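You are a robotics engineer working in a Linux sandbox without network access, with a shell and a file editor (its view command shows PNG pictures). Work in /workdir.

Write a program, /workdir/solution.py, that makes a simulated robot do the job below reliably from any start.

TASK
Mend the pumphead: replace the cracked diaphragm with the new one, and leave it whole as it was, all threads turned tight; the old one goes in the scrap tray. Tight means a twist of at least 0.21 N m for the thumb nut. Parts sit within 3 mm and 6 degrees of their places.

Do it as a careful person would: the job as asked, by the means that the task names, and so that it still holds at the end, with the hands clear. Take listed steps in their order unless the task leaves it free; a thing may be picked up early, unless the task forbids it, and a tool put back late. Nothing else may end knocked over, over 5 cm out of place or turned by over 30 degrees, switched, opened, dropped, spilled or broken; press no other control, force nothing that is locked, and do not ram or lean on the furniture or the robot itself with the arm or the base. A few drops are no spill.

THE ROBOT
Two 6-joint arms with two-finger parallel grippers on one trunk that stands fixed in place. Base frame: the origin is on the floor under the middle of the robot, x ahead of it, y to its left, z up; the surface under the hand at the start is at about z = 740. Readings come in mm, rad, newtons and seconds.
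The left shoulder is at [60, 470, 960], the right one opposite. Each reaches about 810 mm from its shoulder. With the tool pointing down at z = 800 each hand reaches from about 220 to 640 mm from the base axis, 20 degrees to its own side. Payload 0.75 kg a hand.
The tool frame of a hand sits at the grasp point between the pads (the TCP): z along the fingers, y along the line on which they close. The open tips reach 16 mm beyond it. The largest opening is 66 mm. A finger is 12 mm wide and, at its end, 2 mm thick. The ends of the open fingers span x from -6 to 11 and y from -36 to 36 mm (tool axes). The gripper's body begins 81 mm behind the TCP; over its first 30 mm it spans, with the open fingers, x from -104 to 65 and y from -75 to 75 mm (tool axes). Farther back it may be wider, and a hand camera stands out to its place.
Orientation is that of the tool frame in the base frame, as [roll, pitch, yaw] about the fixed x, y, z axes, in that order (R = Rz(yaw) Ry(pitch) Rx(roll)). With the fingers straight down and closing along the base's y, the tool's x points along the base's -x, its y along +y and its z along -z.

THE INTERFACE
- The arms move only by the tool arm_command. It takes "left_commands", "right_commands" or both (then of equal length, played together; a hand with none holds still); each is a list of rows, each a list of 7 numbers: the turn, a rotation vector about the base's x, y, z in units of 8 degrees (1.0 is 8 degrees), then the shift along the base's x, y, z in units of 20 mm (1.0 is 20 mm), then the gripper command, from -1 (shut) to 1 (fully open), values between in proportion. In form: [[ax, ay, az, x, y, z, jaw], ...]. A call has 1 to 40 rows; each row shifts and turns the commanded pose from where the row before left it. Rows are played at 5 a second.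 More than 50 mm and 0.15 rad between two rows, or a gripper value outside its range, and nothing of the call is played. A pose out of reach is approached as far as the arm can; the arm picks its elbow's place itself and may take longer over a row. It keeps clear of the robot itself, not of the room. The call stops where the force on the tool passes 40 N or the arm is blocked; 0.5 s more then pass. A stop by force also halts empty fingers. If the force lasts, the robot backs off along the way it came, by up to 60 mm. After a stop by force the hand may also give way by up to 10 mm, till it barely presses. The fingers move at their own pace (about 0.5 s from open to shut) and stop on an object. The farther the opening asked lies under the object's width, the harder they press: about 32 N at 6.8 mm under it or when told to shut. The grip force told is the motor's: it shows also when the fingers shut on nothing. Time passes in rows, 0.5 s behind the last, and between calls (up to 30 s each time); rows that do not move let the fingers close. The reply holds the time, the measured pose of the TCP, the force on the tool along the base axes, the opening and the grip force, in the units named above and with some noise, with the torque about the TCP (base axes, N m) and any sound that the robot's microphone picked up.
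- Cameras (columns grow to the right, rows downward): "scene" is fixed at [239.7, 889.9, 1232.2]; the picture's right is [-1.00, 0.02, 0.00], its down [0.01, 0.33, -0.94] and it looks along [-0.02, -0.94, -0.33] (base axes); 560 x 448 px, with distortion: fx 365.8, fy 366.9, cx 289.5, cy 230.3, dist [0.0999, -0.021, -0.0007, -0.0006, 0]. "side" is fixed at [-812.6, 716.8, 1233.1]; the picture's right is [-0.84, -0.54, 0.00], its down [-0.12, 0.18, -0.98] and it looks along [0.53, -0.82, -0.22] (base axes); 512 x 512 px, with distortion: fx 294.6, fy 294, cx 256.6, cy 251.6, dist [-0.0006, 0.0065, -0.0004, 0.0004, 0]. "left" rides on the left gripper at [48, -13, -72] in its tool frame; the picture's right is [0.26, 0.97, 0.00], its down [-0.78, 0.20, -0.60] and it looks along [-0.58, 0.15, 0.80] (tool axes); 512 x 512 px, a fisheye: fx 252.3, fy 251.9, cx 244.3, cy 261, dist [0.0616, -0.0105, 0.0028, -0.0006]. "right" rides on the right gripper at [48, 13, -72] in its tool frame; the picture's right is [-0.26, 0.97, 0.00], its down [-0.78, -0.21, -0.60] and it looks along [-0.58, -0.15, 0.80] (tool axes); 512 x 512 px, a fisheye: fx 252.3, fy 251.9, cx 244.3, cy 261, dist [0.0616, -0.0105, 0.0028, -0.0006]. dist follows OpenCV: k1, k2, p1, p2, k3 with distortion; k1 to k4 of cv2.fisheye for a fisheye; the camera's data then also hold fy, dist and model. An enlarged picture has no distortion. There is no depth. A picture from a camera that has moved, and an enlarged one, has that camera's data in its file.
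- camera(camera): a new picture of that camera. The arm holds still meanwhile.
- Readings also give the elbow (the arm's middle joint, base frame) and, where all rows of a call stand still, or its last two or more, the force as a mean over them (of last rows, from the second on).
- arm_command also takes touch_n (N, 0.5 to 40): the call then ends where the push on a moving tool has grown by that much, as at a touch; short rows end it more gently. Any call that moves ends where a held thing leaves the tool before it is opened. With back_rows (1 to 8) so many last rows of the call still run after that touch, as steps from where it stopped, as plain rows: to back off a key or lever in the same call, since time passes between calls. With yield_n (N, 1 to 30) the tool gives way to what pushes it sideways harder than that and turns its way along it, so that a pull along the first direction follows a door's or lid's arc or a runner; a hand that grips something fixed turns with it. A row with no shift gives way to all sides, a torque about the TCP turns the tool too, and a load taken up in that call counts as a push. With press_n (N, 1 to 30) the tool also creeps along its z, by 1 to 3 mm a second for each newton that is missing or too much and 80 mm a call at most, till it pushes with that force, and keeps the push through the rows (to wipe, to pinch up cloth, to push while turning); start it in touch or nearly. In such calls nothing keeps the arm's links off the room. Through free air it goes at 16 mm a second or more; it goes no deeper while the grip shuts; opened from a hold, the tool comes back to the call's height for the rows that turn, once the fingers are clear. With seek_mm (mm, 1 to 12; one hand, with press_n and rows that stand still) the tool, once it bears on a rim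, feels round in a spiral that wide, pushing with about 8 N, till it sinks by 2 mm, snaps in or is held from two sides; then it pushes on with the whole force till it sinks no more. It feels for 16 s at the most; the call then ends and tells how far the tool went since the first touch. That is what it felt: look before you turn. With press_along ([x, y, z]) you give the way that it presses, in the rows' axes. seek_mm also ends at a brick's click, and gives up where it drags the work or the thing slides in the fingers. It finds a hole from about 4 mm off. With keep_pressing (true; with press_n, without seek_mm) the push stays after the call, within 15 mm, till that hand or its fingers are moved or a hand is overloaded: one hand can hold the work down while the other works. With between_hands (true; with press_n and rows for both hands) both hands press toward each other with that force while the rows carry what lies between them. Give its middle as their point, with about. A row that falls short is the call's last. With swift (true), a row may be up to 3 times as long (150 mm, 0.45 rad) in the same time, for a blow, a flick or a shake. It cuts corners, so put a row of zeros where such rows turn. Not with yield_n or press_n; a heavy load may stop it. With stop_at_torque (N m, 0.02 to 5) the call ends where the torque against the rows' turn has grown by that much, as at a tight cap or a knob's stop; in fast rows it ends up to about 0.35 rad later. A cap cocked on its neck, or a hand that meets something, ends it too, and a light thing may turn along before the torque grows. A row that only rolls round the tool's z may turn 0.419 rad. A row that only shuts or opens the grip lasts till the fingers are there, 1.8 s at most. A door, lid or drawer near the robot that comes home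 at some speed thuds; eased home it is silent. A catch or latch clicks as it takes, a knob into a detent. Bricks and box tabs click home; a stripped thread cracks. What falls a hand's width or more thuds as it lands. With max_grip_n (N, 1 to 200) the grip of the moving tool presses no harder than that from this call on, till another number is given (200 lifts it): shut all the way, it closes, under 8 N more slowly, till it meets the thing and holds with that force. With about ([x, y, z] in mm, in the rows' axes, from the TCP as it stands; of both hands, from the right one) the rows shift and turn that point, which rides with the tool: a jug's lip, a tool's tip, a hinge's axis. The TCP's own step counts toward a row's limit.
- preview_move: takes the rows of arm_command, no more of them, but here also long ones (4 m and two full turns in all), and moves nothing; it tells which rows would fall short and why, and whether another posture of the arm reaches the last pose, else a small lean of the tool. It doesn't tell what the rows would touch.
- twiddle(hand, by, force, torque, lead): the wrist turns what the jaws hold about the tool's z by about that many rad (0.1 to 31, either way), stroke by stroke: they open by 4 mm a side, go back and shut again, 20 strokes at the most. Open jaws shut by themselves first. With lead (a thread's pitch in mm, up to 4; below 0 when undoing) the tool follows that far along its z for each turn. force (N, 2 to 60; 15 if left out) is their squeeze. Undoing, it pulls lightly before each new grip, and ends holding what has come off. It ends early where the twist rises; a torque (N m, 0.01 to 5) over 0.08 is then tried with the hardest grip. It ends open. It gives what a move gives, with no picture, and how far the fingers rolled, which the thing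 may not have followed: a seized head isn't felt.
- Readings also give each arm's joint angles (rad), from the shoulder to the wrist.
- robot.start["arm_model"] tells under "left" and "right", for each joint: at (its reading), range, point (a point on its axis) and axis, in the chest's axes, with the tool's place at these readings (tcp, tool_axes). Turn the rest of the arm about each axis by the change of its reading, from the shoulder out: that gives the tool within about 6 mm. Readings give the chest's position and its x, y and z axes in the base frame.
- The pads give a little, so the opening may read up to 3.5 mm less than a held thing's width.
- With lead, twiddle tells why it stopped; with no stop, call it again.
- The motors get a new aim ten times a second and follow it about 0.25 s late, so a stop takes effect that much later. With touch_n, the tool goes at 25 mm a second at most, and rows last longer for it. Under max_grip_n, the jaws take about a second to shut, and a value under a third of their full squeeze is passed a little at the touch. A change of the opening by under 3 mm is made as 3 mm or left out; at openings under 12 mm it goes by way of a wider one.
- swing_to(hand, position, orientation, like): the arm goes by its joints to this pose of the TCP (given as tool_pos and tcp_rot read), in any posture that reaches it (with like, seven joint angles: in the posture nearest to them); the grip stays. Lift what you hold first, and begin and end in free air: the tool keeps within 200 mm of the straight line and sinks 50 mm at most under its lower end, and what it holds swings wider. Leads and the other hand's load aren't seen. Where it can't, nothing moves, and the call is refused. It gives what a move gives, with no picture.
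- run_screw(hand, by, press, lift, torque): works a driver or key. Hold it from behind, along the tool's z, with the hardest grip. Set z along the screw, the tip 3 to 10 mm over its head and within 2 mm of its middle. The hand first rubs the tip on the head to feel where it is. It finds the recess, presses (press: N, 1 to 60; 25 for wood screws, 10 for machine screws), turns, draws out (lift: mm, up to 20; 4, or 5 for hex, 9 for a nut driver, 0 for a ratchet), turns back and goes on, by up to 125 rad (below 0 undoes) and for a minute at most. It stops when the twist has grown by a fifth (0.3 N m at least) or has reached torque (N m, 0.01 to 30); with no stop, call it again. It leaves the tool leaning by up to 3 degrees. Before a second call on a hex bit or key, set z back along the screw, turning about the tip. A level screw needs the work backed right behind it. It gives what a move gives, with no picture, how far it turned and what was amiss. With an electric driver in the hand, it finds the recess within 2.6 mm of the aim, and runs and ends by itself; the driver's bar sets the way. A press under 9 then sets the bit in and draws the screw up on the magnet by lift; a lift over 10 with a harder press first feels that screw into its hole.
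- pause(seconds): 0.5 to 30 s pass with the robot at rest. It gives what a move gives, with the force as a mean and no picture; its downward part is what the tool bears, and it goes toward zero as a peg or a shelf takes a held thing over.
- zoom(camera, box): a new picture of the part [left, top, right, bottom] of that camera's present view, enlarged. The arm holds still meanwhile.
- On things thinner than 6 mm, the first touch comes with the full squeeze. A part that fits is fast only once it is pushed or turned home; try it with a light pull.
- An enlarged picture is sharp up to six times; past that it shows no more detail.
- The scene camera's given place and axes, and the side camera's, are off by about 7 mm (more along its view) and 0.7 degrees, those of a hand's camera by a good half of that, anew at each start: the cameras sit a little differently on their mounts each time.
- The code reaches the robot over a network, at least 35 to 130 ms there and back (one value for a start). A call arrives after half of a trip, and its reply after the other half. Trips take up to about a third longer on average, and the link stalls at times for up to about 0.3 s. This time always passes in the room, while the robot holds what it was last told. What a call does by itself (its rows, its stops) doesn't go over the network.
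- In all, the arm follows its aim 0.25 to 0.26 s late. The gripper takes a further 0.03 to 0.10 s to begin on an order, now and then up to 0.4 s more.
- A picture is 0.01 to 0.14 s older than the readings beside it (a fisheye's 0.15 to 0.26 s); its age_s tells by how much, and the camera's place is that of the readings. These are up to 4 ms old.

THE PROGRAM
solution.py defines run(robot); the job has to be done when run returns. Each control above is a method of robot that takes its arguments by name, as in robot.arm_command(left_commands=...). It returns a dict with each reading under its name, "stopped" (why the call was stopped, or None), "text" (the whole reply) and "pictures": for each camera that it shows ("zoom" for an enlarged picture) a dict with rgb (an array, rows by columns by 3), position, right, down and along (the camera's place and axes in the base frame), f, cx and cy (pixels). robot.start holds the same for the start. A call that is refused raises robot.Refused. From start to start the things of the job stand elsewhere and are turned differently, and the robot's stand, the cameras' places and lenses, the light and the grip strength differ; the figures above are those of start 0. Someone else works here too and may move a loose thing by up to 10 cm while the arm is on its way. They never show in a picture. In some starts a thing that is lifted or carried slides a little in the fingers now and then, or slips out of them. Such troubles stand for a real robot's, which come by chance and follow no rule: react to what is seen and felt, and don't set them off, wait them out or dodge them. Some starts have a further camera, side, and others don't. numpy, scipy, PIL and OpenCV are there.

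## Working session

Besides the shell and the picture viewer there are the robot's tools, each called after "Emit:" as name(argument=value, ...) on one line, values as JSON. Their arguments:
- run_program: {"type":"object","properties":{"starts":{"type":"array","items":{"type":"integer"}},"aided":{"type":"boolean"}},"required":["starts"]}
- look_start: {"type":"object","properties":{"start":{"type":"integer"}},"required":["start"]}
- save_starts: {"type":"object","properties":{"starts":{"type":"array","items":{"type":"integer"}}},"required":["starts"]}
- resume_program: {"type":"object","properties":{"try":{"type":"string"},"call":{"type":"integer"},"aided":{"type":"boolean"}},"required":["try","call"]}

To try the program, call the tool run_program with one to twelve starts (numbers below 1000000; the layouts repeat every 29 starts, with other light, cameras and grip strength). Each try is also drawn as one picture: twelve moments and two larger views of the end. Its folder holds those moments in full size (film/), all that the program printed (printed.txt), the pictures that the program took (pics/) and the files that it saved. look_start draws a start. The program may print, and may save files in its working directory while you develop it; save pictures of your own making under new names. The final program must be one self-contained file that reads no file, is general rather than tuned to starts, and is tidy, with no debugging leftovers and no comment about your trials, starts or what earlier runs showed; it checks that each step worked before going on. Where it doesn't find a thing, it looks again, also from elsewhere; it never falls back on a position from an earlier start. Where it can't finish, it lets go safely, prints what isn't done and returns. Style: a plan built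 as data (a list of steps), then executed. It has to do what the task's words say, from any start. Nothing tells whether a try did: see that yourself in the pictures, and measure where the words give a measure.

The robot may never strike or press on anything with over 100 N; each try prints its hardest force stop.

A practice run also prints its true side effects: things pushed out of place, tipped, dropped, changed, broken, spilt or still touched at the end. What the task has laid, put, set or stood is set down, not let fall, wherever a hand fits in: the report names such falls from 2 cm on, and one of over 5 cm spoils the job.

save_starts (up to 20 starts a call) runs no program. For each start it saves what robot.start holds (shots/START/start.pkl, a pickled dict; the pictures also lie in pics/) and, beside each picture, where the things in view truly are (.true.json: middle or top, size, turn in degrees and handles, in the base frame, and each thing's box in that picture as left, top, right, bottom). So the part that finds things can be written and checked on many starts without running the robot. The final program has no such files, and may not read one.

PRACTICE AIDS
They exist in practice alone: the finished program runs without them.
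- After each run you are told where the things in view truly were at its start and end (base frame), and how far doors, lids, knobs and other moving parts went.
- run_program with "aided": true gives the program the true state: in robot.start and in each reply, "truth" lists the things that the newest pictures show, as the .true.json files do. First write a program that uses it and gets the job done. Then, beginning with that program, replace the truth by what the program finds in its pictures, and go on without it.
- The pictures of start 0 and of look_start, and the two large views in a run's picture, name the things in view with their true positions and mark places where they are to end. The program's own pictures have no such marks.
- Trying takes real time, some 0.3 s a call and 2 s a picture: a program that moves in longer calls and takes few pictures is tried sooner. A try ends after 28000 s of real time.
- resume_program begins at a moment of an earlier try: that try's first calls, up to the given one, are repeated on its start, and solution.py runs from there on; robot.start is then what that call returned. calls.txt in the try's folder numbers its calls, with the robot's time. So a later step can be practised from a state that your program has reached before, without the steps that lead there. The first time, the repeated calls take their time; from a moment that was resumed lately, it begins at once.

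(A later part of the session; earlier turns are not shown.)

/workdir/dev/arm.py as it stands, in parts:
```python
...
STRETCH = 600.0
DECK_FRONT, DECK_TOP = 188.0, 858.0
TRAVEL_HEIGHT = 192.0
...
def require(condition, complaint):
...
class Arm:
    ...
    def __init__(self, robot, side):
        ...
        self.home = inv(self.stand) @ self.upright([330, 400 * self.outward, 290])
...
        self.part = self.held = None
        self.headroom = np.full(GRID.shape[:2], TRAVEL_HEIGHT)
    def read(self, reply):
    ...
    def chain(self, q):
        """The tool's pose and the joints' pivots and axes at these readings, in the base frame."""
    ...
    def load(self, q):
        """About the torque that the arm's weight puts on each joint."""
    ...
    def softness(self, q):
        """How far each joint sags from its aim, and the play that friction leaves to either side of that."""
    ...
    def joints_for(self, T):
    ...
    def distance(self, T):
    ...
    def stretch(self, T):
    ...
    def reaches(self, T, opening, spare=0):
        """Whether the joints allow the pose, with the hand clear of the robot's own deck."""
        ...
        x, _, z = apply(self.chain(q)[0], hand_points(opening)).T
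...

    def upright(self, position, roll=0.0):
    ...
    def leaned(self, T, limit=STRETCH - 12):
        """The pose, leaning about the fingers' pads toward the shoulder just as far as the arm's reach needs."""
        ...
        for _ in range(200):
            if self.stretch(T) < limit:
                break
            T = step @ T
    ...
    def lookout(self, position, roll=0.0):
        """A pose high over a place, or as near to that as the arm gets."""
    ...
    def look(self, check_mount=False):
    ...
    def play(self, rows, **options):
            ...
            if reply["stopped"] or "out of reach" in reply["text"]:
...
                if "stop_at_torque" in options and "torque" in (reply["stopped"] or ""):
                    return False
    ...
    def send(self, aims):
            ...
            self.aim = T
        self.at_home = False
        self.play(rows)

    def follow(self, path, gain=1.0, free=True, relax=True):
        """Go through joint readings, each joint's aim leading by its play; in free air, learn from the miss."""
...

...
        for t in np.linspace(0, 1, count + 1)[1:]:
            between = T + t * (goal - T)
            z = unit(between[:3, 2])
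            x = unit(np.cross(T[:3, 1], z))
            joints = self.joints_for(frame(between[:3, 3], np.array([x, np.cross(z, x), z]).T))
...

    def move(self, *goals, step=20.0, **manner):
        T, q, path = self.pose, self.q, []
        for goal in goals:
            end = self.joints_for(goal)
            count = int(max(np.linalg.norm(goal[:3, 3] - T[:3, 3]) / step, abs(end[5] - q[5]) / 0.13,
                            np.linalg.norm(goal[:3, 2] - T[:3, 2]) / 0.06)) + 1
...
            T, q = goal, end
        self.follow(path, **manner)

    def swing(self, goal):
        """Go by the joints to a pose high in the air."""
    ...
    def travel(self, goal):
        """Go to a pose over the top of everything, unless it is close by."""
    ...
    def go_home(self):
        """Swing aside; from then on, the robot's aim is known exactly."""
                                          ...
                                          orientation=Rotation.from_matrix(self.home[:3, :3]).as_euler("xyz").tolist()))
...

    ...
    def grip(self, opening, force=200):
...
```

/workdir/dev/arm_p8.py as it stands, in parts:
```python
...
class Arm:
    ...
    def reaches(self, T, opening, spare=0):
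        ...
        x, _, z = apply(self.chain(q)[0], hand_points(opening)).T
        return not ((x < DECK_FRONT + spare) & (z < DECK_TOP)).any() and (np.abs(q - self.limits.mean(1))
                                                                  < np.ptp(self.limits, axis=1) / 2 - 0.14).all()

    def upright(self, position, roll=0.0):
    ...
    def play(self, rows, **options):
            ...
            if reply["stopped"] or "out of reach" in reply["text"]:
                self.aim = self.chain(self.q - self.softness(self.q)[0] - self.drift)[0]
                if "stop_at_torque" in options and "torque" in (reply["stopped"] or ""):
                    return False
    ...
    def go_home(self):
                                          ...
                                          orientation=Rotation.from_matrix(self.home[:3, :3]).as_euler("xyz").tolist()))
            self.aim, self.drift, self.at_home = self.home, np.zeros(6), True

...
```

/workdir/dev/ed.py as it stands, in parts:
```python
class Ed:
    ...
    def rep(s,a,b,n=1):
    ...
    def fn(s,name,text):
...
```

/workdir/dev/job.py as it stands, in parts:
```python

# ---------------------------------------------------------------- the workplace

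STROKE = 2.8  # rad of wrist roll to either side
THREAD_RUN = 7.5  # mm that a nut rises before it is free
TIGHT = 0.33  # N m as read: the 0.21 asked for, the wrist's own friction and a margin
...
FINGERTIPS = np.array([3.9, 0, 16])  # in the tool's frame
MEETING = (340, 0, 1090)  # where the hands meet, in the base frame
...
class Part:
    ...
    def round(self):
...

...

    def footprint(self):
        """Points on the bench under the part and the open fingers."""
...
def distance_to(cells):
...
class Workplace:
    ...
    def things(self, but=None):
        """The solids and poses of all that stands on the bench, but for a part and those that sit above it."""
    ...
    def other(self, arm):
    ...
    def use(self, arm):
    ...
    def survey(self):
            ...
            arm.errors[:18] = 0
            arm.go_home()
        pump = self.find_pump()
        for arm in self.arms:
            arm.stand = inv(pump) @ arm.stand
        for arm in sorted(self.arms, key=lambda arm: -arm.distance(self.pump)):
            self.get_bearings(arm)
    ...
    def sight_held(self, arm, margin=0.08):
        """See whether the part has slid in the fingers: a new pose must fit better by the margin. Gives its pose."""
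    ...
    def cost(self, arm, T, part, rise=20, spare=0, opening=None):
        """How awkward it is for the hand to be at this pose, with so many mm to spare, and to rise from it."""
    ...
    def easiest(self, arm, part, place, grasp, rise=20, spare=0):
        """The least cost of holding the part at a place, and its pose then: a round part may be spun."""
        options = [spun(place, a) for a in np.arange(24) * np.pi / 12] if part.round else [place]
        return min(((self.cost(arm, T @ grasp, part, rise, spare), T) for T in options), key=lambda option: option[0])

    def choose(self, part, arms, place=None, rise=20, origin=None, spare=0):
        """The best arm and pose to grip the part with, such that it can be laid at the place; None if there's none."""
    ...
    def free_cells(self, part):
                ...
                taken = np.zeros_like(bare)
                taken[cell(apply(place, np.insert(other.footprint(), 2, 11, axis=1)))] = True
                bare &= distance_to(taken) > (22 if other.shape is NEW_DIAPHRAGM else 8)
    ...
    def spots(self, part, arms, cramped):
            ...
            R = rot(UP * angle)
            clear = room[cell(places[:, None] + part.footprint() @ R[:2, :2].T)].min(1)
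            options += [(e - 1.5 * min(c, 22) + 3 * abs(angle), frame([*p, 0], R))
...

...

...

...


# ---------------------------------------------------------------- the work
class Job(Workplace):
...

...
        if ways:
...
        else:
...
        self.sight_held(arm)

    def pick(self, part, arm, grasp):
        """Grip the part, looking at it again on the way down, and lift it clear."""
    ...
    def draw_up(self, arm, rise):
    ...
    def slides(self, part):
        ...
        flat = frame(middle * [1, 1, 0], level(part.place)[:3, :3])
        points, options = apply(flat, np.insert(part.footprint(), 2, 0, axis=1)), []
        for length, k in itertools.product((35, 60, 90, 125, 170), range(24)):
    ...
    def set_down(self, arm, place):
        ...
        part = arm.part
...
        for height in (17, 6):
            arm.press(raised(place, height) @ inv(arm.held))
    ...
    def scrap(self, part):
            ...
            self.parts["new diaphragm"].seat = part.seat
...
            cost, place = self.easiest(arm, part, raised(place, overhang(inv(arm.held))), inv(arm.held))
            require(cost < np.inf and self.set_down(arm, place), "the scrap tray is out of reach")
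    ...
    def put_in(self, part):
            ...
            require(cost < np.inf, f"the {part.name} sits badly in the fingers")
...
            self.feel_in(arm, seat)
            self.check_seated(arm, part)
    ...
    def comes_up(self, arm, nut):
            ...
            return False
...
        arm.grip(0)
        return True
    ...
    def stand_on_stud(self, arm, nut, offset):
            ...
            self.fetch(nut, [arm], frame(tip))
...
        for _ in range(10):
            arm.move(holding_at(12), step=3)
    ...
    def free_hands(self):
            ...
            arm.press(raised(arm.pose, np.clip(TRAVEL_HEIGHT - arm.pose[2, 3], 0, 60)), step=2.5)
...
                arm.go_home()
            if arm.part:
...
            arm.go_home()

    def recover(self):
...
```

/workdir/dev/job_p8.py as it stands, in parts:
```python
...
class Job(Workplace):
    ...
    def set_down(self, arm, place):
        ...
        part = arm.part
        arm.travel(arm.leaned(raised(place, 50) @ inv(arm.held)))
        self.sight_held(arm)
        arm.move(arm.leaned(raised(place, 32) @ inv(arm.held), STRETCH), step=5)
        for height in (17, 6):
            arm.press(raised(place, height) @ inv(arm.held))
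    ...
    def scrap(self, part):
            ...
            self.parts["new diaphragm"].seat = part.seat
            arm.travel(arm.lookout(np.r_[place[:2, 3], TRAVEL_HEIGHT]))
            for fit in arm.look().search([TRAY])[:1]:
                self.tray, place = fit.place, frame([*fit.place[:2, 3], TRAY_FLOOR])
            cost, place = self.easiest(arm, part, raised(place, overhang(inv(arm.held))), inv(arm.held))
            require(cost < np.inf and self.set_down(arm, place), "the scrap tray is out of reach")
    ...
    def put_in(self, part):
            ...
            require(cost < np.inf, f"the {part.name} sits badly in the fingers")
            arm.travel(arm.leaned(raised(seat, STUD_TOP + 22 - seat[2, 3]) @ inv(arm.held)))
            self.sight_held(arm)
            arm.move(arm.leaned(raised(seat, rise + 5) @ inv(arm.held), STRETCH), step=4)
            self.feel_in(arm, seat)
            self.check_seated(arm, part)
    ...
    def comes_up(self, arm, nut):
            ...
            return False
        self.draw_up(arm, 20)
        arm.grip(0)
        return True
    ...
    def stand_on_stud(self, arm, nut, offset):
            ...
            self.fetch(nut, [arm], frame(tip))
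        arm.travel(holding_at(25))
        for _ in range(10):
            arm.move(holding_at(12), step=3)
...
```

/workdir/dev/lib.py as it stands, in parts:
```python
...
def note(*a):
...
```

```bash
cd /workdir/dev && cat > p9.py <<'E'
from ed import Ed
with Ed('arm.py') as e:
    e.fn('move','''
    def line(self, T, q, goal, count):
        """Joint readings along the straight line from a pose to the goal; the wrist rolls within its range."""
        roll = self.joints_for(goal)[5] - q[5]
        for t in np.linspace(0, 1, count + 1)[1:]:
            between = T + t * (goal - T)
            z = unit(between[:3, 2])
            x = unit(np.cross(T[:3, 1], z))
            joints = self.joints_for(frame(between[:3, 3], np.array([x, np.cross(z, x), z]).T))
            yield np.r_[joints[:5], q[5] + t * roll]

    def move(self, *goals, step=20.0, **manner):
        T, q, path = self.pose, self.q, []
        for goal in goals:
            end = self.joints_for(goal)
            count = int(max(np.linalg.norm(goal[:3, 3] - T[:3, 3]) / step, abs(end[5] - q[5]) / 0.13,
                            np.linalg.norm(goal[:3, 2] - T[:3, 2]) / 0.06)) + 1
            path += self.line(T, q, goal, count)
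            T, q = goal, end
        self.follow(path, **manner)
''')
    e.rep("        self.at_home = False\n        self.part =","        self.at_home = self.stopped = False\n        self.part =")
    e.rep("""                self.aim = self.chain(self.q - self.softness(self.q)[0] - self.drift)[0]
""","""                self.aim, self.stopped = self.chain(self.q - self.softness(self.q)[0] - self.drift)[0], True
""")
    e.rep("self.aim, self.drift, self.at_home = self.home, np.zeros(6), True","self.aim, self.drift, self.at_home, self.stopped = self.home, np.zeros(6), True, False")
    e.rep("""        return not ((x < DECK_FRONT + spare) & (z < DECK_TOP)).any() and (np.abs(q - self.limits.mean(1))
                                                                  < np.ptp(self.limits, axis=1) / 2 - 0.14).all()
""","""        in_range = np.abs(q - self.limits.mean(1)) < np.ptp(self.limits, axis=1) / 2 - 0.14
        return in_range.all() and not ((x < DECK_FRONT + spare) & (z < DECK_TOP)).any()
""")
with Ed('job.py') as e:
    e.rep("FINGERTIPS =","CARRY_HEIGHT = 32.0  # mm under a part that is carried over bare bench\nFINGERTIPS =")
    e.rep('''    def footprint(self):''','''    def points(self):
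        """Points all through the part."""
        points = np.mgrid[-28:29:4, -72:73:4, 0:21:10].reshape(3, -1).T
        return points[np.min([solid.distance(points) for solid in self.shape.solids], axis=0) < 1]

    def footprint(self):''')
    e.rep('''

# ---------------------------------------------------------------- the work
''','''
    def relief(self, spread):
        """How high to keep over each cell of the grid, with everything widened by so many cells."""
        eye, floor = UP * 1e5, np.insert(GRID, 2, 0, axis=-1)
        depth = cast([(solids, frame(-eye) @ T) for solids, T in self.things()], unit(floor - eye).reshape(-1, 3))[0]
        tops = np.maximum(eye[2] - depth.reshape(self.bare.shape), 0)
        clutter = ~self.bare & (distance_to(tops > 0) > 25)
        deck = apply(inv(self.arms[0].base), floor)[..., 0] < DECK_FRONT
        layers = [tops + 12, self.heights + 12, CARRY_HEIGHT + 20 * clutter, deck * (DECK_TOP - BENCH_HEIGHT + 3)]
        return ndimage.maximum_filter(np.max(layers, 0), 2 * spread + 1)

    def routes(self, start, end):
        """Points along ways over the bench: the straight one, and some that keep beside the pump."""
        a, b = apply(inv(self.pump), [start, end]) * [1, 1, 0]
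        detours = [[[x, a[1] + t * (b[1] - a[1]), 0] for t in span] for x in (-105, -88, -75, 75, 88, 105)
                   for span in ((0, 0.01), (0, 0.6), (0.4, 1), (0.99, 1))]
        for corners in [[]] + detours:
            corners = apply(self.pump, [a, *corners, b])
            lengths = np.r_[0, np.linalg.norm(np.diff(corners, axis=0), axis=1).cumsum()]
            along = np.linspace(0, lengths[-1], int(lengths[-1] / 9) + 2)
            yield np.array([np.interp(along, lengths, axis) for axis in corners.T]).T

    def low_ways(self, arm, goal):
        """Paths that take the held part to the goal just over all things, each with how long it is how high up."""
        here, hand = arm.pose, hand_points(arm.part.width)
        lower = np.vstack([apply(arm.held, arm.part.points()), hand[hand[:, 2] > -20]])
        layers = [(lower, self.relief(3)), (hand[hand[:, 2] <= -20], self.relief(6))]
        for route in self.routes(here[:3, 3], goal[:3, 3]):
            poses = [here] + [arm.place(q) for q in arm.line(here, arm.q, goal, len(route) - 1)]
            poses = [frame(point, T[:3, :3]) for point, T in zip(route, poses)]
            needs = [max((relief[cell(apply(T, points))] - points @ T[2, :3]).max() for points, relief in layers) for T in poses]
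            needs = np.r_[here[2, 3], np.minimum(ndimage.maximum_filter1d(needs, 3), arm.headroom[cell(route)]), goal[2, 3]]
            heights = np.minimum(np.maximum.accumulate(needs), np.maximum.accumulate(needs[::-1])[::-1])[1:-1]
            path = [here] + [arm.leaned(raised(T, height)) for T, height in zip(poses, heights)] + [goal]
            if all(arm.reaches(T, arm.part.width) for T in path[1:-1]):
                steps = np.diff([T[:3, 3] for T in path], axis=0)
                falls = [max((T + U)[2, 3] / 2 - 55, 5) + 2 * tilt(U @ arm.held) for T, U in zip(path, path[1:])]
                bends = np.linalg.norm(np.diff(unit(steps), axis=0), axis=1) > 0.05
                yield np.linalg.norm(steps, axis=1) @ falls, [*itertools.compress(path[1:-1], bends), goal]


# ---------------------------------------------------------------- the work
''')
    e.rep('''    def pick(self, part, arm, grasp):''','''    def carry(self, arm, goal):
        """Take the held part to a pose, low over the bench and as little as may be over the pump."""
        goal = arm.leaned(goal)
        ways = list(self.low_ways(arm, goal))
        if ways:
            arm.move(*min(ways, key=lambda way: way[0])[1], step=14)
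        else:
            note("no low way")  # dev
            arm.travel(goal)
        self.sight_held(arm)

    def pick(self, part, arm, grasp):''')
    e.rep('''        arm.travel(arm.leaned(raised(place, 50) @ inv(arm.held)))
        self.sight_held(arm)
        arm.move(arm.leaned(raised(place, 32) @ inv(arm.held), STRETCH), step=5)
''','''        self.carry(arm, raised(place, CARRY_HEIGHT + 2) @ inv(arm.held))
''')
    e.rep('''            arm.travel(arm.lookout(np.r_[place[:2, 3], TRAVEL_HEIGHT]))
            for fit in arm.look().search([TRAY])[:1]:
                self.tray, place = fit.place, frame([*fit.place[:2, 3], TRAY_FLOOR])
''','''            self.carry(arm, raised(self.easiest(arm, part, place, inv(arm.held))[1], 45) @ inv(arm.held))
            fits = arm.look().search([TRAY], others=[(part.shape.solids, arm.pose @ arm.held)])
            note("tray", [(fit.share, fit.count, fit.place[:3, 3]) for fit in fits])  # dev
            require(fits, "the scrap tray is not where it was")
            self.tray, place = fits[0].place, frame([*fits[0].place[:2, 3], TRAY_FLOOR])
''')
    e.rep('''            arm.travel(arm.leaned(raised(seat, STUD_TOP + 22 - seat[2, 3]) @ inv(arm.held)))
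            self.sight_held(arm)
            arm.move(arm.leaned(raised(seat, rise + 5) @ inv(arm.held), STRETCH), step=4)
''','''            self.carry(arm, raised(seat, rise + 7) @ inv(arm.held))
''')
    e.rep("        arm.travel(holding_at(25))\n","        self.carry(arm, holding_at(17))\n")
    e.rep("        self.draw_up(arm, 20)\n        arm.grip(0)","        self.draw_up(arm, 10)\n        arm.grip(0)")
    e.rep('''            arm.go_home()
            if arm.part:
                self.put_aside(arm, [arm])
                arm.go_home()
''','''            if arm.stopped:
                arm.go_home()
            if arm.part:
                self.put_aside(self.use(arm), [arm])
            arm.go_home()
''')
E
python3 p9.py && ./mk.sh && cat > t76.py <<'E'
from mp import *
import time
ims=[]
for run in sys.argv[1:]:
    job=job_of(run,2); paths=[]
    def way(arm,part,A,B,g):
        arm.q=arm.joints_for(arm.leaned(A@g,STRETCH)); arm.part=part; arm.held=inv(g); part.place=None; part.seated=False
        t0=time.time(); ways=list(job.low_ways(arm,arm.leaned(B@g)))
        if not ways: print(run,part.name,'NONE'); return
        r,p=min(ways,key=lambda w:w[0]); P=np.array([(T@arm.held)[:3,3] for T in [arm.pose]+p]); paths.append(P)
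        print(run[-2:],part.name[:5],arm.side[0],f'{time.time()-t0:.1f}s n{len(ways)} {ways[0][0]/1e3:.0f}>{r/1e3:.0f} tilt{max(tilt(T@arm.held) for T in p):.0f}',' '.join(','.join(str(int(round(x))) for x in q) for q in P[np.r_[True,np.linalg.norm(np.diff(P,axis=0),axis=1)[:-1]+np.linalg.norm(np.diff(P,axis=0),axis=1)[1:]>22,True]]))
    for part in list(job.parts.values()):
        arm=part.arm
        if part.name=='new diaphragm':
            c=job.choose(part,[arm],part.seat,21)
            if c: way(arm,part,raised(part.place,22),raised(job.easiest(arm,part,part.seat,c[1],21)[1],28),c[1])
        elif part.name[0]=='c':
            place=frame([*job.tray[:2,3],4]); c=job.choose(part,job.arms,place,30)
            if c: way(c[0],part,raised(part.seat,23),raised(job.easiest(c[0],part,place,c[1])[1],45),c[1])
            part.place=place; part.seated=False
        else:
            g=job.choose(part,[arm])[1]; way(arm,part,raised(part.seat,part.way_out+2),raised(part.berth,34),g); part.place=part.berth
    im=np.dstack([np.clip(job.relief(3),0,255)]*3).astype(np.uint8).copy()
    for P in paths: cv2.polylines(im,[np.array(cell(P)).T[:,::-1].astype(np.int32)],False,(255,60,60))
    ims.append(im[::-1,::-1][70:290])
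tile(ims,2,720)
E
python3 t76.py 033_start22 033_start28 033_start10 032_start4
```

```text
22 motor r 2.4s n25 13>13 tilt0 0,-39,152 0,-39,151 -20,-56,151 -34,-68,142 -40,-74,132 -47,-79,94 -54,-85,82 -67,-97,55 -74,-102,45 -75,-146,34 -75,-199,34 -83,-200,34 -110,-200,34 -110,-200,34
22 outer r 3.1s n25 23>15 tilt1 0,39,152 0,39,151 -27,39,151 -53,39,136 -62,39,120 -71,39,98 -80,39,91 -87,37,77 -87,28,38 -87,1,36 -87,-25,35 -87,-34,34 -87,-159,34 -110,-290,34 -110,-290,34
22 head  r 2.1s n25 15>15 tilt0 0,0,152 0,0,151 -42,-11,151 -51,-13,126 -67,-18,126 -76,-20,116 -84,-22,96 -93,-25,82 -101,-27,75 -105,-33,49 -105,-41,42 -105,-68,39 -120,-70,34
22 valve r 3.3s n25 28>21 tilt1 0,0,152 0,0,151 -44,0,151 -53,0,118 -62,0,106 -79,0,106 -88,0,82 -97,0,62 -105,-10,52 -120,-390,52 -120,-390,34
22 crack r 2.6s n25 26>15 tilt0 0,0,104 0,0,96 -71,0,96 -76,-4,55 -76,-13,49 -76,-136,49 -74,-144,49 10,-236,49 10,-236,49
22 new d r 2.0s n25 21>14 tilt23 -110,68,28 -100,60,31 -101,33,31 -88,26,31 -80,24,45 -72,21,78 -64,19,96 -56,17,97 0,0,97 0,0,109
28 motor r 2.8s n25 16>14 tilt0 0,-39,152 0,-39,151 -16,-60,151 -27,-74,142 -33,-81,125 -38,-88,111 -44,-95,90 -55,-109,81 -60,-116,76 -66,-123,65 -71,-130,52 -76,-137,43 -88,-159,34 -88,-319,34 -80,-320,34
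28 outer l 2.3s n25 35>35 tilt0 0,39,152 0,39,152 97,193,152 101,201,161 115,223,161 120,230,146 120,230,34
28 head  l 3.5s n25 109>95 tilt6 0,0,152 0,0,152 72,0,152 76,6,152 77,167,152 83,172,152 99,181,152 106,186,156 130,199,201 138,204,211 145,208,226 153,213,230 161,217,242 239,262,242 255,271,228 271,280,226 270,280,34
28 valve l 3.7s n25 109>95 tilt6 0,0,152 0,0,152 72,0,152 76,6,152 77,167,152 83,172,152 99,181,152 106,186,156 130,199,201 138,204,211 145,208,226 153,213,230 161,217,242 239,262,242 255,271,228 271,280,226 270,280,50
28 crack r 2.4s n25 26>15 tilt0 0,0,104 0,0,96 -73,-2,96 -78,-6,49 -77,-143,49 -71,-150,49 9,-236,49 9,-236,49
28 new d l 2.7s n25 24>15 tilt1 -27,270,24 -27,270,42 -75,165,42 -76,156,42 -76,85,42 -76,76,48 -76,13,48 -76,4,55 -71,0,96 0,0,96 0,0,109
10 motor l 2.6s n25 26>19 tilt0 0,-39,152 0,-39,151 -27,-39,151 -53,-39,136 -80,-39,94 -89,-39,87 -98,-39,78 -105,-38,52 -105,131,52 -102,138,52 -24,224,52 -18,230,46 -12,237,34 0,250,34
10 outer l 2.7s n25 20>14 tilt0 0,39,152 0,39,151 -27,39,151 -54,39,136 -81,39,94 -90,39,87 -99,39,73 -105,36,42 -106,27,39 -114,-80,39 -114,-89,34 -120,-170,34 -120,-170,34
10 head  l 1.9s n25 15>15 tilt0 0,0,152 0,0,151 44,0,151 53,0,126 70,0,126 79,0,109 88,0,88 97,0,81 105,1,67 105,9,40 105,45,40 114,59,34 130,80,34 130,80,34
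10 valve l 2.4s n25 21>17 tilt0 0,0,152 0,0,151 -44,0,151 -53,0,118 -61,0,106 -79,0,106 -88,0,89 -96,0,61 -104,10,52 -110,221,52 -110,230,34
10 crack r 2.4s n24 54>44 tilt63 0,0,104 0,0,113 -15,-1,113 -59,-1,88 -62,-5,68 -61,-14,59 -61,-122,63 -55,-138,55 10,-236,49 10,-236,49
10 new d l 1.8s n25 17>10 tilt2 -96,63,26 -90,60,42 -90,35,42 -83,23,48 -74,21,79 -66,18,96 0,0,96 0,0,109
t4 motor l 2.0s n25 18>16 tilt1 0,-39,152 0,-39,151 23,-28,151 62,-8,129 70,-5,108 78,-1,94 85,3,87 93,7,78 101,11,71 105,17,61 105,86,61 100,90,61 100,90,34
t4 outer l 1.9s n25 14>14 tilt0 0,39,152 0,39,151 -25,35,151 -34,34,142 -51,31,142 -76,28,101 -85,26,94 -93,25,80 -102,24,44 -105,18,39 -105,1,39 -130,0,34
t4 head  l 2.7s n25 21>20 tilt0 0,0,152 0,0,151 -43,44,151 -49,50,141 -55,56,127 -67,69,126 -73,75,116 -79,81,95 -86,87,81 -92,93,81 -98,100,60 -103,106,52 -102,247,52 -80,260,34
t4 valve l 2.4s n25 21>19 tilt0 0,0,152 0,0,151 -44,54,151 -49,61,141 -55,67,120 -60,74,106 -66,81,106 -71,87,92 -77,94,68 -85,117,52 -85,247,52 -80,260,50
t4 crack r 2.2s n21 57>49 tilt72 0,0,104 0,0,118 -28,-2,114 -43,-2,102 -57,-2,89 -58,-8,65 -59,-116,71 -56,-133,62 -50,-141,56 10,-236,49 10,-236,49
t4 new d l 1.8s n25 19>9 tilt2 -117,102,24 -117,102,24 -106,70,24 -105,61,24 -108,6,24 -83,4,32 -74,3,79 -65,2,96 0,0,96 0,0,109
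```

View /tmp/m.png

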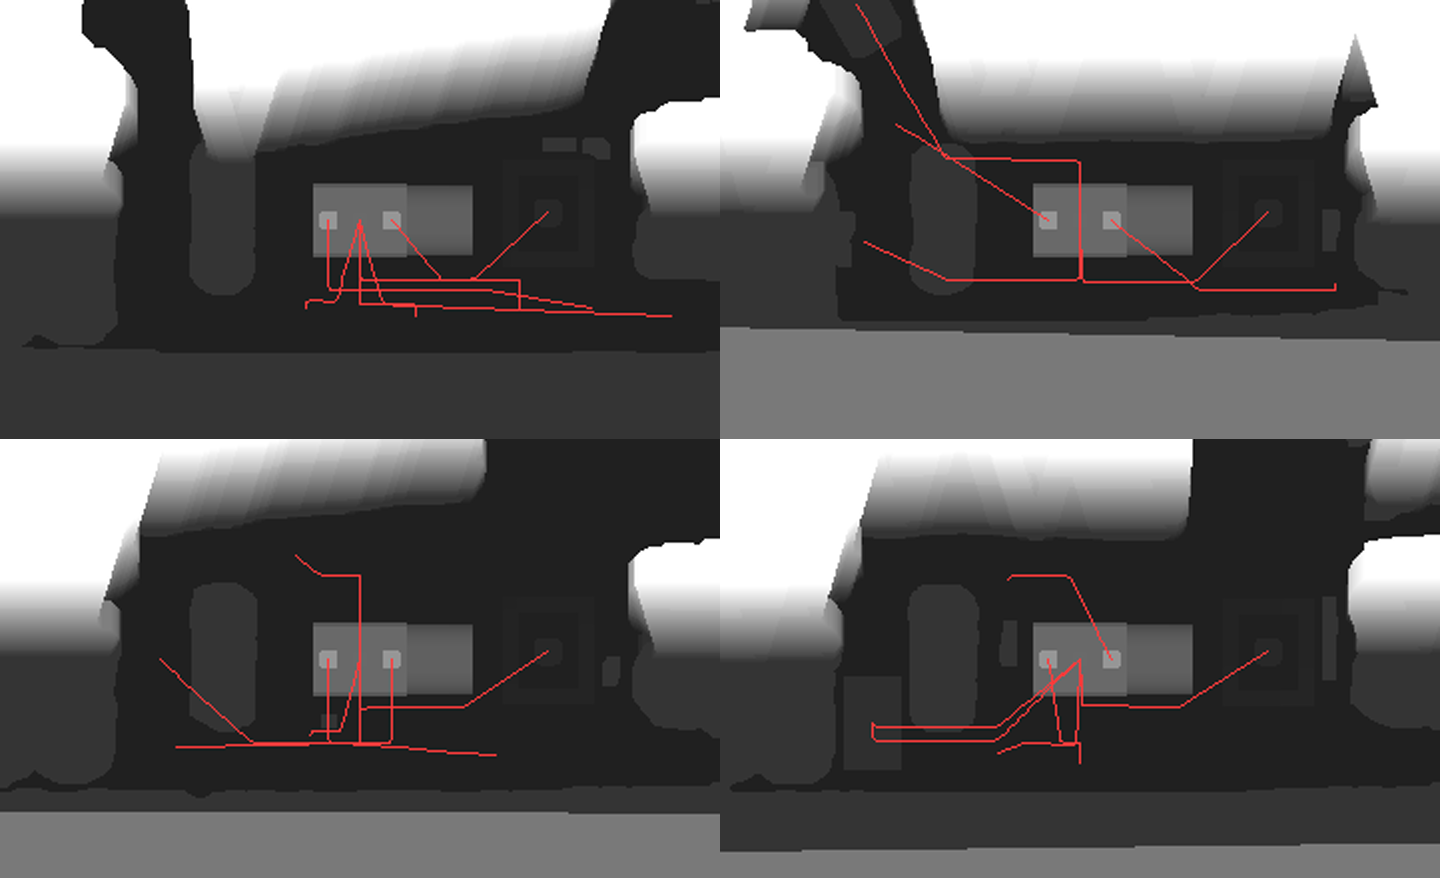

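```bash
cd /workdir/dev && cat > p10.py <<'E'
from ed import Ed
with Ed('arm.py') as e:
    e.rep("            if self.stretch(T) < limit:\n","            if self.stretch(T) < max(limit, self.stretch(step @ T) + 0.12):\n")
with Ed('job.py') as e:
    e.fn('points','''
    def shadow(self, step=4, margin=1, radius=0):
        """Points on the floor under the part, and within a radius of its middle."""
        points = np.mgrid[-80:81:step, -80:81:step, 11:12].reshape(3, -1).T
        under = np.min([solid.distance(points) for solid in self.shape.solids], axis=0) < margin
        return points[under | (np.hypot(*points.T[:2]) < radius)] * [1, 1, 0]
''')
    e.fn('footprint','''
    def footprint(self):
        """Points on the floor under the part and the open fingers."""
        return self.shadow(5, 3, self.opening / 2 + 6)
''')
    e.rep("margin=1, radius","margin=1.5, radius")
    e.rep("arm.part.points()","arm.part.shadow()")
    e.rep("np.insert(other.footprint(), 2, 11, axis=1)","other.footprint() + UP * 11")
    e.rep("part.footprint() @ R[:2, :2].T","part.footprint() @ R[:2].T")
    e.rep("np.insert(part.footprint(), 2, 0, axis=1)","part.footprint()")
    e.rep("        here, hand = arm.pose, hand_points(arm.part.width)\n","        here, hand = arm.pose, hand_points(arm.part.width)\n        stretch = max(STRETCH - 12, arm.stretch(here), arm.stretch(goal))\n")
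    e.rep("arm.leaned(raised(T, height)) for T, height in zip","arm.leaned(raised(T, height), stretch) for T, height in zip")
    e.rep("        goal = arm.leaned(goal)\n","        goal = arm.leaned(goal, STRETCH - 2)\n")
E
python3 p10.py && sed -i 's/np.insert(p.footprint(),2,[0-9]*,axis=1)/p.footprint()/g' mp.py t61.py && ./mk.sh && python3 t76.py 033_start10 032_start4 | grep "crack\|new"; grep -h "choose cracked" ../runs/02[78]*/notes.txt ../runs/03[23]*/notes.txt | grep "0\. *0\. *81" | awk '$1>300{print $5,$6,$7}' | sort | uniq -c | sort -k4 -n | tail -8
cat > t77.py <<'E'
# collect high views with truth of loose parts
from util import *
import glob,pickle,sys
out=[]
for p in sorted(glob.glob('/workdir/runs/0[23]*/notes.txt')):
    run=p.split('/')[-2]
    if run<'023' or 'examine' not in open(p).read(): continue
    L,K=looks(run); T={e[0]:e[3].get('truth') for e in L if e[1]=='camera'}
    O=[t['centre'] for t in L[0][3].get('truth') or [] if t['name']=='head cover' and t['centre'][2]>850]
    if not O: continue
    O=np.r_[O[0][:2],740]; seen=set()
    for k in K:
        if k[1].startswith('look_over') and T.get(k[0]) and k[0]>140:
            tr=[(t['name'],np.array(t['centre'])-O,t['yaw'],t['tilt']) for t in T[k[0]] if 'centre' in t and t['name'] in('valve plate','head cover','thumb nut','new diaphragm','cracked diaphragm')]
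            key=(tuple(np.rint(k[3][:3].ravel()*np.tile([3,3,3,.03],3))),str(tr))
            if key not in seen: seen.add(key); out.append((run,k,tr))
pickle.dump(out,open('/tmp/high.pkl','wb')); print(len(out))
E
python3 t77.py
```

```text
10 crack r 2.4s n24 57>47 tilt63 0,0,104 0,0,113 -15,-1,113 -29,-1,111 -62,-5,94 -61,-14,78 -58,-39,79 -61,-122,80 -40,-160,67 -35,-168,52 10,-236,49 10,-236,49
10 new d l 2.0s n25 21>12 tilt2 -96,63,26 -96,63,52 -81,43,52 -77,35,53 -77,9,53 -77,1,88 -69,0,106 0,0,106 0,0,109
t4 crack r 2.3s n21 60>52 tilt68 0,0,104 0,0,118 -28,-2,114 -43,-2,111 -58,-8,93 -57,-17,82 -60,-125,86 -45,-149,76 -40,-157,71 -35,-165,53 -24,-183,51 10,-236,49 10,-236,49
t4 new d l 1.9s n25 22>11 tilt2 -117,102,24 -117,102,33 -95,48,33 -92,40,34 -82,15,34 -79,6,42 -72,3,106 0,0,106 0,0,109
      1 1.31 ('right', 0,
      1 1.36 ('right', 0,
      1 2.68 ('right', 0,
      1 4.24 ('right', 0,
      1 4.8 ('right', 0,
      1 15.03 ('right', 18,
      1 20.88 ('right', 28,
      2 21.77 ('right', 38,
480
```

```bash
cd /workdir/dev && python3 - <<'E'
from ed import Ed
with Ed('job.py') as e:
    e.rep("""        return min(((self.cost(arm, T @ grasp, part, rise, spare), T) for T in options), key=lambda option: option[0])
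""","""        return min(((self.cost(arm, T @ grasp, part, rise, spare), T) for T in options),
                   key=lambda option: option[0] + 0.05 * arm.stretch(option[1] @ grasp))
""")
E
./mk.sh; cat > t78.py <<'E'
from ov import *
import collections,sys,time
S={'valve plate':(PLATE,UPTURNED_PLATE),'head cover':(COVER,UPTURNED_COVER),'thumb nut':(NUT,UPTURNED_NUT),'new diaphragm':(NEW_DIAPHRAGM,UPTURNED_NEW),'cracked diaphragm':(OLD_DIAPHRAGM,UPTURNED_OLD)}
H=pickle.load(open('/tmp/high.pkl','rb')); res=collections.defaultdict(list); ims=[]; per=collections.Counter()
for run,k,tr in H:
    v=None
    for name,c,yaw,t in tr:
        if c[2]>40 or c[2]<0 or not any(a in name for a in sys.argv[1:]): continue
        v=v or view_of(k); pc=apply(inv(v.camera),c); uv=v.pic.project(pc)
        if np.linalg.norm(uv-256)>200 or np.linalg.norm((c-v.camera[:3,3])[:2])>220: continue
        others=[(PUMP,np.eye(4))]
        if sample(v.range(others),uv[None])[0]<np.linalg.norm(pc): continue
        per[run,name,tuple(c)]+=1
        if per[run,name,tuple(c)]>3: continue
        up=int(t>90); C=v.candidates(S[name][up],0,others); d=[np.linalg.norm((T[:3,3]-c)[:2]) for T in C]
        r=next((i for i,x in enumerate(d) if x<14),None)
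        sh=0 if r is None else v.resting(S[name][up],C[r],others).share
        res[name,up].append((r,sh))
        if r is None or sh<.68: u=np.rint(uv).astype(int); ims.append(v.pic.rgb[u[1]-55:u[1]+55,u[0]-55:u[0]+55])
for k,r in res.items(): print(k,len(r),'ok',sum(s>.68 for _,s in r),' '.join('-' if a is None else f'{a}:{s*100:.0f}' for a,s in r))
if ims: tile(ims[:24],8,180)
E
time python3 t78.py plate cover nut diaph
```

```text
('valve plate', 0) 39 ok 36 2:100 0:99 0:98 0:88 0:99 0:82 0:98 0:100 0:100 0:100 0:98 0:100 0:100 0:100 0:100 0:100 0:100 0:100 0:100 0:100 0:100 0:99 0:99 0:100 0:82 0:98 0:86 0:99 1:100 0:53 3:78 - - 0:99 0:98 0:100 0:100 0:99 0:100
('thumb nut', 0) 54 ok 38 0:88 0:85 0:87 0:86 0:83 4:46 0:83 0:88 0:71 - 0:79 0:87 0:88 0:86 - - 0:88 - - 0:79 0:86 0:81 0:80 0:83 0:84 0:87 0:85 0:88 2:83 2:67 0:83 3:88 0:82 - - - - 1:75 0:86 0:86 0:80 0:88 - - 0:87 0:79 0:83 0:100 0:72 0:89 2:29 1:83 0:53 2:44
('new diaphragm', 0) 37 ok 32 0:75 0:75 1:80 0:100 0:89 0:87 0:66 0:78 0:76 3:58 3:56 0:86 0:87 0:69 0:98 0:71 0:86 0:90 0:97 0:100 0:78 1:100 0:85 0:100 0:91 0:97 1:77 0:60 0:74 0:58 0:79 0:90 0:76 0:70 0:77 0:80 0:71
('head cover', 0) 31 ok 30 0:96 0:94 0:93 0:91 0:97 0:78 0:91 0:97 0:90 0:97 0:96 0:91 0:92 - 0:81 1:74 0:94 0:95 0:95 0:96 0:98 0:73 0:96 0:92 0:96 0:90 0:97 0:85 0:90 0:96 0:92
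('new diaphragm', 1) 6 ok 6 0:95 0:96 0:94 0:97 0:95 0:90
('cracked diaphragm', 0) 25 ok 25 0:100 0:100 0:76 0:69 0:82 0:71 0:80 0:78 0:85 0:92 0:100 0:73 0:100 0:98 0:80 0:98 0:100 0:94 0:96 0:72 0:78 0:82 0:100 0:96 0:80
('valve plate', 1) 6 ok 4 6:100 - 0:59 0:100 0:100 0:99
('cracked diaphragm', 1) 9 ok 9 0:83 0:81 0:86 0:81 0:84 0:86 0:85 0:95 0:81
('thumb nut', 1) 15 ok 14 1:78 0:82 1:90 1:87 1:89 1:68 0:90 0:86 1:76 1:84 0:83 0:73 0:83 0:77 0:86
('head cover', 1) 12 ok 9 0:86 0:76 0:90 0:95 0:92 0:96 0:67 0:76 0:78 0:66 0:87 0:60
real	1m59.756s
user	2m39.026s
sys	0m4.677s
```

View /tmp/m.png

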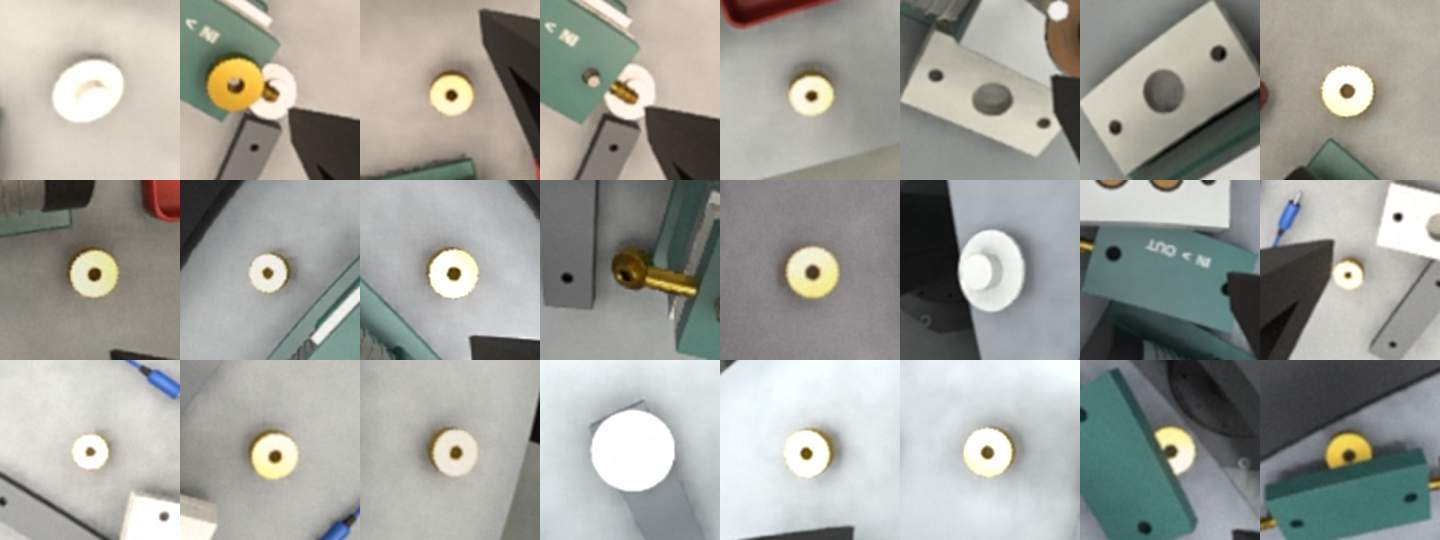

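```bash
cd /workdir/dev && cat > t79.py <<'E'
from ov import *
import glob,re,sys
S={'plate':(PLATE,UPTURNED_PLATE),'cover':(COVER,UPTURNED_COVER),'nut':(NUT,UPTURNED_NUT),'new':(NEW_DIAPHRAGM,UPTURNED_NEW),'cracked':(OLD_DIAPHRAGM,UPTURNED_OLD)}
out=[]
for p in sorted(glob.glob('/workdir/runs/0[23]*/notes.txt'))[int(sys.argv[1])::2]:
    run=p.split('/')[-2]; ls=[l for l in open(p) if re.match(r'\d+ examine .*true \[',l)]
    if not ls: continue
    L,K=looks(run); seen=set()
    for l in ls:
        n=int(l.split()[0]); key=[k for k in S if k in l][0]; ks=[k for k in K if k[0]<=n][-4:]; mid=np.mean([k[3][:3,3] for k in ks],0)
        c,yaw,t=min([(np.array(a.split(),float),float(b),float(c)) for a,b,c in re.findall(r'\[([-\d ]+)\] y(\S+) t(\d+)',l)],key=lambda x:np.linalg.norm((x[0]-mid)[:2]))
        if (key,*np.rint(c/5)) in seen: continue
        seen.add((key,*np.rint(c/5)))
        views=[view_of(k) for k in ks]; h={'plate':20,'cover':16,'nut':17}.get(key,25); floor=frame([*c[:2],max(c[2]-h,0) if 12<t<168 else c[2]-h/2],rot(UP*np.radians(yaw+90))); others=[(PUMP,np.eye(4))]; R=[]
        for shape in S[key]:
            for turn in ([0] if shape.turns==1 else [0,np.pi]):
                o=[]
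                for v in views:
                    g=v.resting(shape,spun(floor,turn),others).place
                    fits=[w.fit(shape.afar or shape.solids,g,(3,3,3,.5,.5,.5),others) for w in views]
                    o.append((sum(f.count for f in fits),sum(f.count/f.share for f in fits if f.count),tilt(best_fit(fits).place)))
                R.append(o)
        f=lambda a:[round(max(g-a*T for g,T,_ in o)) for o in R]
        print(key,run,n,'t',t,f(.4),f(.25),[round(max(o,key=lambda x:x[0]-.3*x[1])[2]) for o in R],flush=True)
E
export OMP_NUM_THREADS=1; (python3 t79.py 0 > /tmp/a0 & python3 t79.py 1 > /tmp/a1; wait); sort /tmp/a0 /tmp/a1 | sed 's/_start/_/; s/, / /g'
```

```text
cover 028_15 602 t 0.0 [511 267 367 356] [657 422 480 478] [1 2 1 2]
cover 032_8 358 t 14.0 [381 164 271 254] [515 290 372 346] [21 15 20 15]
cover 032_8 663 t 12.0 [393 170 274 259] [526 302 372 358] [13 13 12 13]
cover 032_8 767 t 0.0 [478 255 378 345] [612 389 479 445] [1 1 1 1]
cover 033_19 336 t 1.0 [-144 -98 -51 -85] [-80 -50 -23 -43] [0 17 18 18]
cover 033_22 356 t 1.0 [-94 -37 -79 -14] [-42 -16 -44 -8] [20 17 18 17]
cover 033_23 1002 t 180.0 [250 280 340 370] [391 420 447 476] [1 2 1 2]
cover 033_23 1159 t 0.0 [455 226 345 316] [584 356 440 412] [0 0 0 0]
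cover 033_23 324 t 0.0 [503 260 381 350] [645 400 490 456] [1 1 1 1]
cover 033_28 329 t 0.0 [475 236 350 324] [617 374 458 428] [1 1 1 1]
cover 033_6 1042 t 180.0 [213 242 304 332] [360 388 418 444] [2 2 2 2]
cover 033_6 408 t 157.0 [215 238 305 328] [359 375 416 431] [23 23 23 23]
cracked 032_10 431 t 25.0 [116 -49] [180 4] [25 3]
cracked 032_3 421 t 180.0 [77 165] [146 220] [4 4]
cracked 032_3 456 t 180.0 [75 159] [144 214] [3 4]
cracked 033_23 441 t 25.0 [274 66] [348 125] [24 8]
cracked 033_28 499 t 180.0 [97 224] [184 289] [1 2]
cracked 033_6 524 t 25.0 [222 23] [297 82] [22 3]
new 027_15 1322 t 180.0 [123 206] [181 261] [1 0]
new 027_15 703 t 25.0 [201 38] [274 90] [24 5]
new 032_3 618 t 0.0 [142 81] [212 133] [0 2]
new 032_8 499 t 25.0 [220 36] [296 91] [23 6]
new 033_22 531 t 0.0 [126 155] [184 203] [5 1]
new 033_23 534 t 0.0 [172 157] [234 204] [3 1]
new 033_6 618 t 180.0 [63 142] [122 185] [1 1]
new 033_6 713 t 26.0 [210 19] [283 75] [25 4]
nut 028_15 180 t 0.0 [121 78] [179 152] [1 1]
nut 028_19 299 t 0.0 [141 96] [201 172] [2 2]
nut 028_27 197 t 0.0 [170 125] [229 200] [1 1]
nut 028_28 199 t 0.0 [142 102] [200 176] [1 2]
nut 032_3 1028 t 180.0 [156 217] [215 292] [3 2]
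nut 032_3 280 t 0.0 [172 131] [231 207] [1 2]
nut 032_3 787 t 153.0 [119 167] [178 241] [28 25]
nut 032_3 812 t 153.0 [142 176] [200 248] [27 26]
nut 032_3 874 t 158.0 [111 137] [168 211] [24 24]
nut 032_8 193 t 180.0 [147 211] [206 286] [3 1]
nut 033_6 188 t 42.0 [17 -36] [76 42] [31 25]
plate 029_19 31 t 166.0 [186 197 291 304] [303 318 399 415] [15 15 14 14]
plate 030_19 110 t 180.0 [354 360 468 479] [494 492 597 600] [2 1 1 1]
plate 030_19 188 t 0.0 [502 458 357 314] [627 583 471 428] [0 0 0 0]
plate 030_19 31 t 166.0 [182 196 297 311] [300 316 406 422] [14 15 14 14]
plate 032_8 419 t 22.0 [464 459 323 318] [582 590 431 439] [21 21 21 21]
plate 032_8 637 t 0.0 [375 330 281 241] [489 444 387 346] [1 1 1 1]
plate 033_10 372 t 163.0 [289 307 392 412] [403 425 502 526] [16 17 17 17]
plate 033_19 389 t 0.0 [-85 -116 -49 -81] [9 -11 37 16] [0 2 2 2]
plate 033_23 380 t 0.0 [537 510 401 375] [671 637 520 487] [2 2 2 1]
plate 033_23 605 t 0.0 [533 509 398 373] [668 636 519 486] [2 1 2 2]
plate 033_23 635 t 0.0 [537 509 400 372] [672 636 521 486] [2 2 2 2]
plate 033_23 665 t 0.0 [539 511 406 377] [674 638 526 490] [1 1 1 1]
plate 033_23 694 t 0.0 [501 480 372 349] [629 602 485 456] [1 1 1 1]
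plate 033_23 753 t 0.0 [537 511 375 412] [672 642 487 533] [1 3 1 2]
plate 033_23 845 t 0.0 [381 333 271 225] [493 445 371 325] [0 0 0 0]
plate 033_28 442 t 12.0 [535 479 395 357] [670 608 519 474] [13 14 13 14]
plate 033_6 1017 t 0.0 [325 280 232 193] [436 392 334 295] [0 0 0 0]
plate 033_6 465 t 0.0 [494 456 351 313] [618 580 466 428] [1 1 1 1]
plate 033_6 869 t 12.0 [391 415 280 280] [517 539 393 394] [10 10 14 10]
plate 033_6 896 t 0.0 [475 437 331 294] [596 556 441 403] [1 0 1 0]
plate 033_6 922 t 0.0 [485 448 347 309] [607 571 460 422] [1 0 1 1]
```

```bash
cd /workdir/dev && W=170 ./nt.sh 033_start23 590 850 | grep "examine\|drag \|choose.*(\|Trouble\|spot" | cut -c1-160
```

```text
605 examine valve plate False [(509, 1), (533, 2), (373, 2), (397, 2)] true [224 -16 10] y-107 t0
605 choose valve plate 90.77 ('right', 24, np.float64(0.82)) [146.66 -60.94 0. ]
605 drag valve plate left [-77.94 -45. 0. ] [222.19 -9.02 38.28] 34.38 true [224 -16 10] y-107 t0
635 examine valve plate False [(493, 1), (537, 2), (348, 1), (399, 2)] true [178 -47 10] y-103 t0
635 choose valve plate 94.35 ('right', 24, np.float64(-2.23)) [144.21 -56.16 0. ]
635 drag valve plate left [-33.81 -9.06 0. ] [175.6 -43.97 36.89] 27.5 true [178 -47 10] y-103 t0
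665 examine valve plate False [(511, 1), (539, 1), (379, 1), (406, 1)] true [171 -52 10] y-103 t0
665 choose valve plate 93.26 ('right', 24, np.float64(0.92)) [137.2 -61.17 0. ]
665 drag valve plate left [-33.81 -9.06 0. ] [169.61 -47. 36.82] 27.5 true [171 -52 10] y-103 t0
694 examine valve plate False [(480, 1), (501, 1), (350, 1), (371, 1)] true [151 -58 10] y-102 t0
694 choose valve plate 93.82 ('right', 24, np.float64(-2.21)) [151.16 -57.54 1.78]
718 choose valve plate 8.64 ('left', 7, np.float64(0.25)) [-110. -150. 0.]
718 spot valve plate right 2.41 True [-110. -150. 0. 0. 0. 30.]
<run_path>.Trouble: TEST
753 examine valve plate False [(495, 0), (520, 1), (366, 0), (377, 1)] true [151 -27 10] y-90 t0
753 choose valve plate 57.09 ('left', 24, np.float64(2.04)) [150.22 -25.47 3.27]
772 spot valve plate left 2.46 False [190. 200. 0. 0. 0. -30.]
788 choose valve plate 4.44 ('left', 0, np.float64(-1.63)) [192.07 198.26 1.75]
845 examine valve plate False [(337, 0), (382, 0), (224, 0), (271, 0)] true [1 -1 104] y90 t0
<run_path>.Trouble: the valve plate is the wrong way round
```

```bash
cd /workdir/dev && W=190 ./nt.sh 033_start23 730 830 | grep -v "down\|peck\|after" | cut -c1-170
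```

```text
730 check pump 0.92 188 [-0.33 0.56 0.67 -0.75 -0.05 -0.09]
734 seen valve plate 0.97 218 [151.04 -26.75 10.99] 0.83 0.0
739 again valve plate 1.0 203 [150.67 -26.31 11.59] 1.25
753 examine valve plate False [(495, 0), (520, 1), (366, 0), (377, 1)] true [151 -27 10] y-90 t0
753 choose valve plate inf None [150.22 -25.47 3.27]
753 choose valve plate 57.09 ('left', 24, np.float64(2.04)) [150.22 -25.47 3.27]
759 sight valve plate 0.89 148 [150.32 -27.22 1.87] 1.67 true [151 -27 10] y-90 t0
762 sight valve plate 0.98 167 [150.72 -26.92 1.37] 0.3 true [151 -27 10] y-90 t0
772 held valve plate 0.88 0.87 132 [0.09 0.36 0.07 0.07 0.02 -0.06] at [150.55 -26.48 19.07] 0.33 true [151 -26 28] y-90 t0
772 spot valve plate left 2.46 False [190. 200. 0. 0. 0. -30.]
776 held valve plate 0.87 0.87 131 at [188.47 197.83 48.49] 0.38 true [188 198 57] y60 t1
780 held valve plate 0.91 0.9 136 at [190.21 197.74 15.36] 0.42 true [189 198 24] y60 t1
783 held valve plate 0.97 0.97 146 at [188.78 198.84 3.99] 0.31 true [188 199 12] y60 t1
788 sight valve plate 1.0 170 [192.07 198.26 1.75] 0.71 true [191 198 10] y60 t0
788 choose valve plate 4.44 ('left', 0, np.float64(-1.63)) [192.07 198.26 1.75]
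792 sight valve plate 1.0 170 [191.85 198.58 1.22] 0.16 true [191 198 10] y60 t0
795 sight valve plate 1.0 170 [191.63 198.51 1.23] 0.18 true [191 198 10] y60 t0
806 held valve plate 0.96 0.96 143 [-0.07 0.07 -0.05 -0.12 0.14 0.06] at [190.59 199.53 19.05] 0.77 true [190 199 28] y60 t0
809 held valve plate 0.93 0.93 137 at [-1.74 -0.66 158.5 ] 0.11 true [-1 -1 168] y90 t0
813 held valve plate 0.89 0.89 132 at [0.64 2.23 149.51] 0.06 true [1 2 159] y90 t0
827 held valve plate 0.89 0.89 124 at [0.2 -0.23 94.87] 0.53 true [1 -1 104] y90 t0
```

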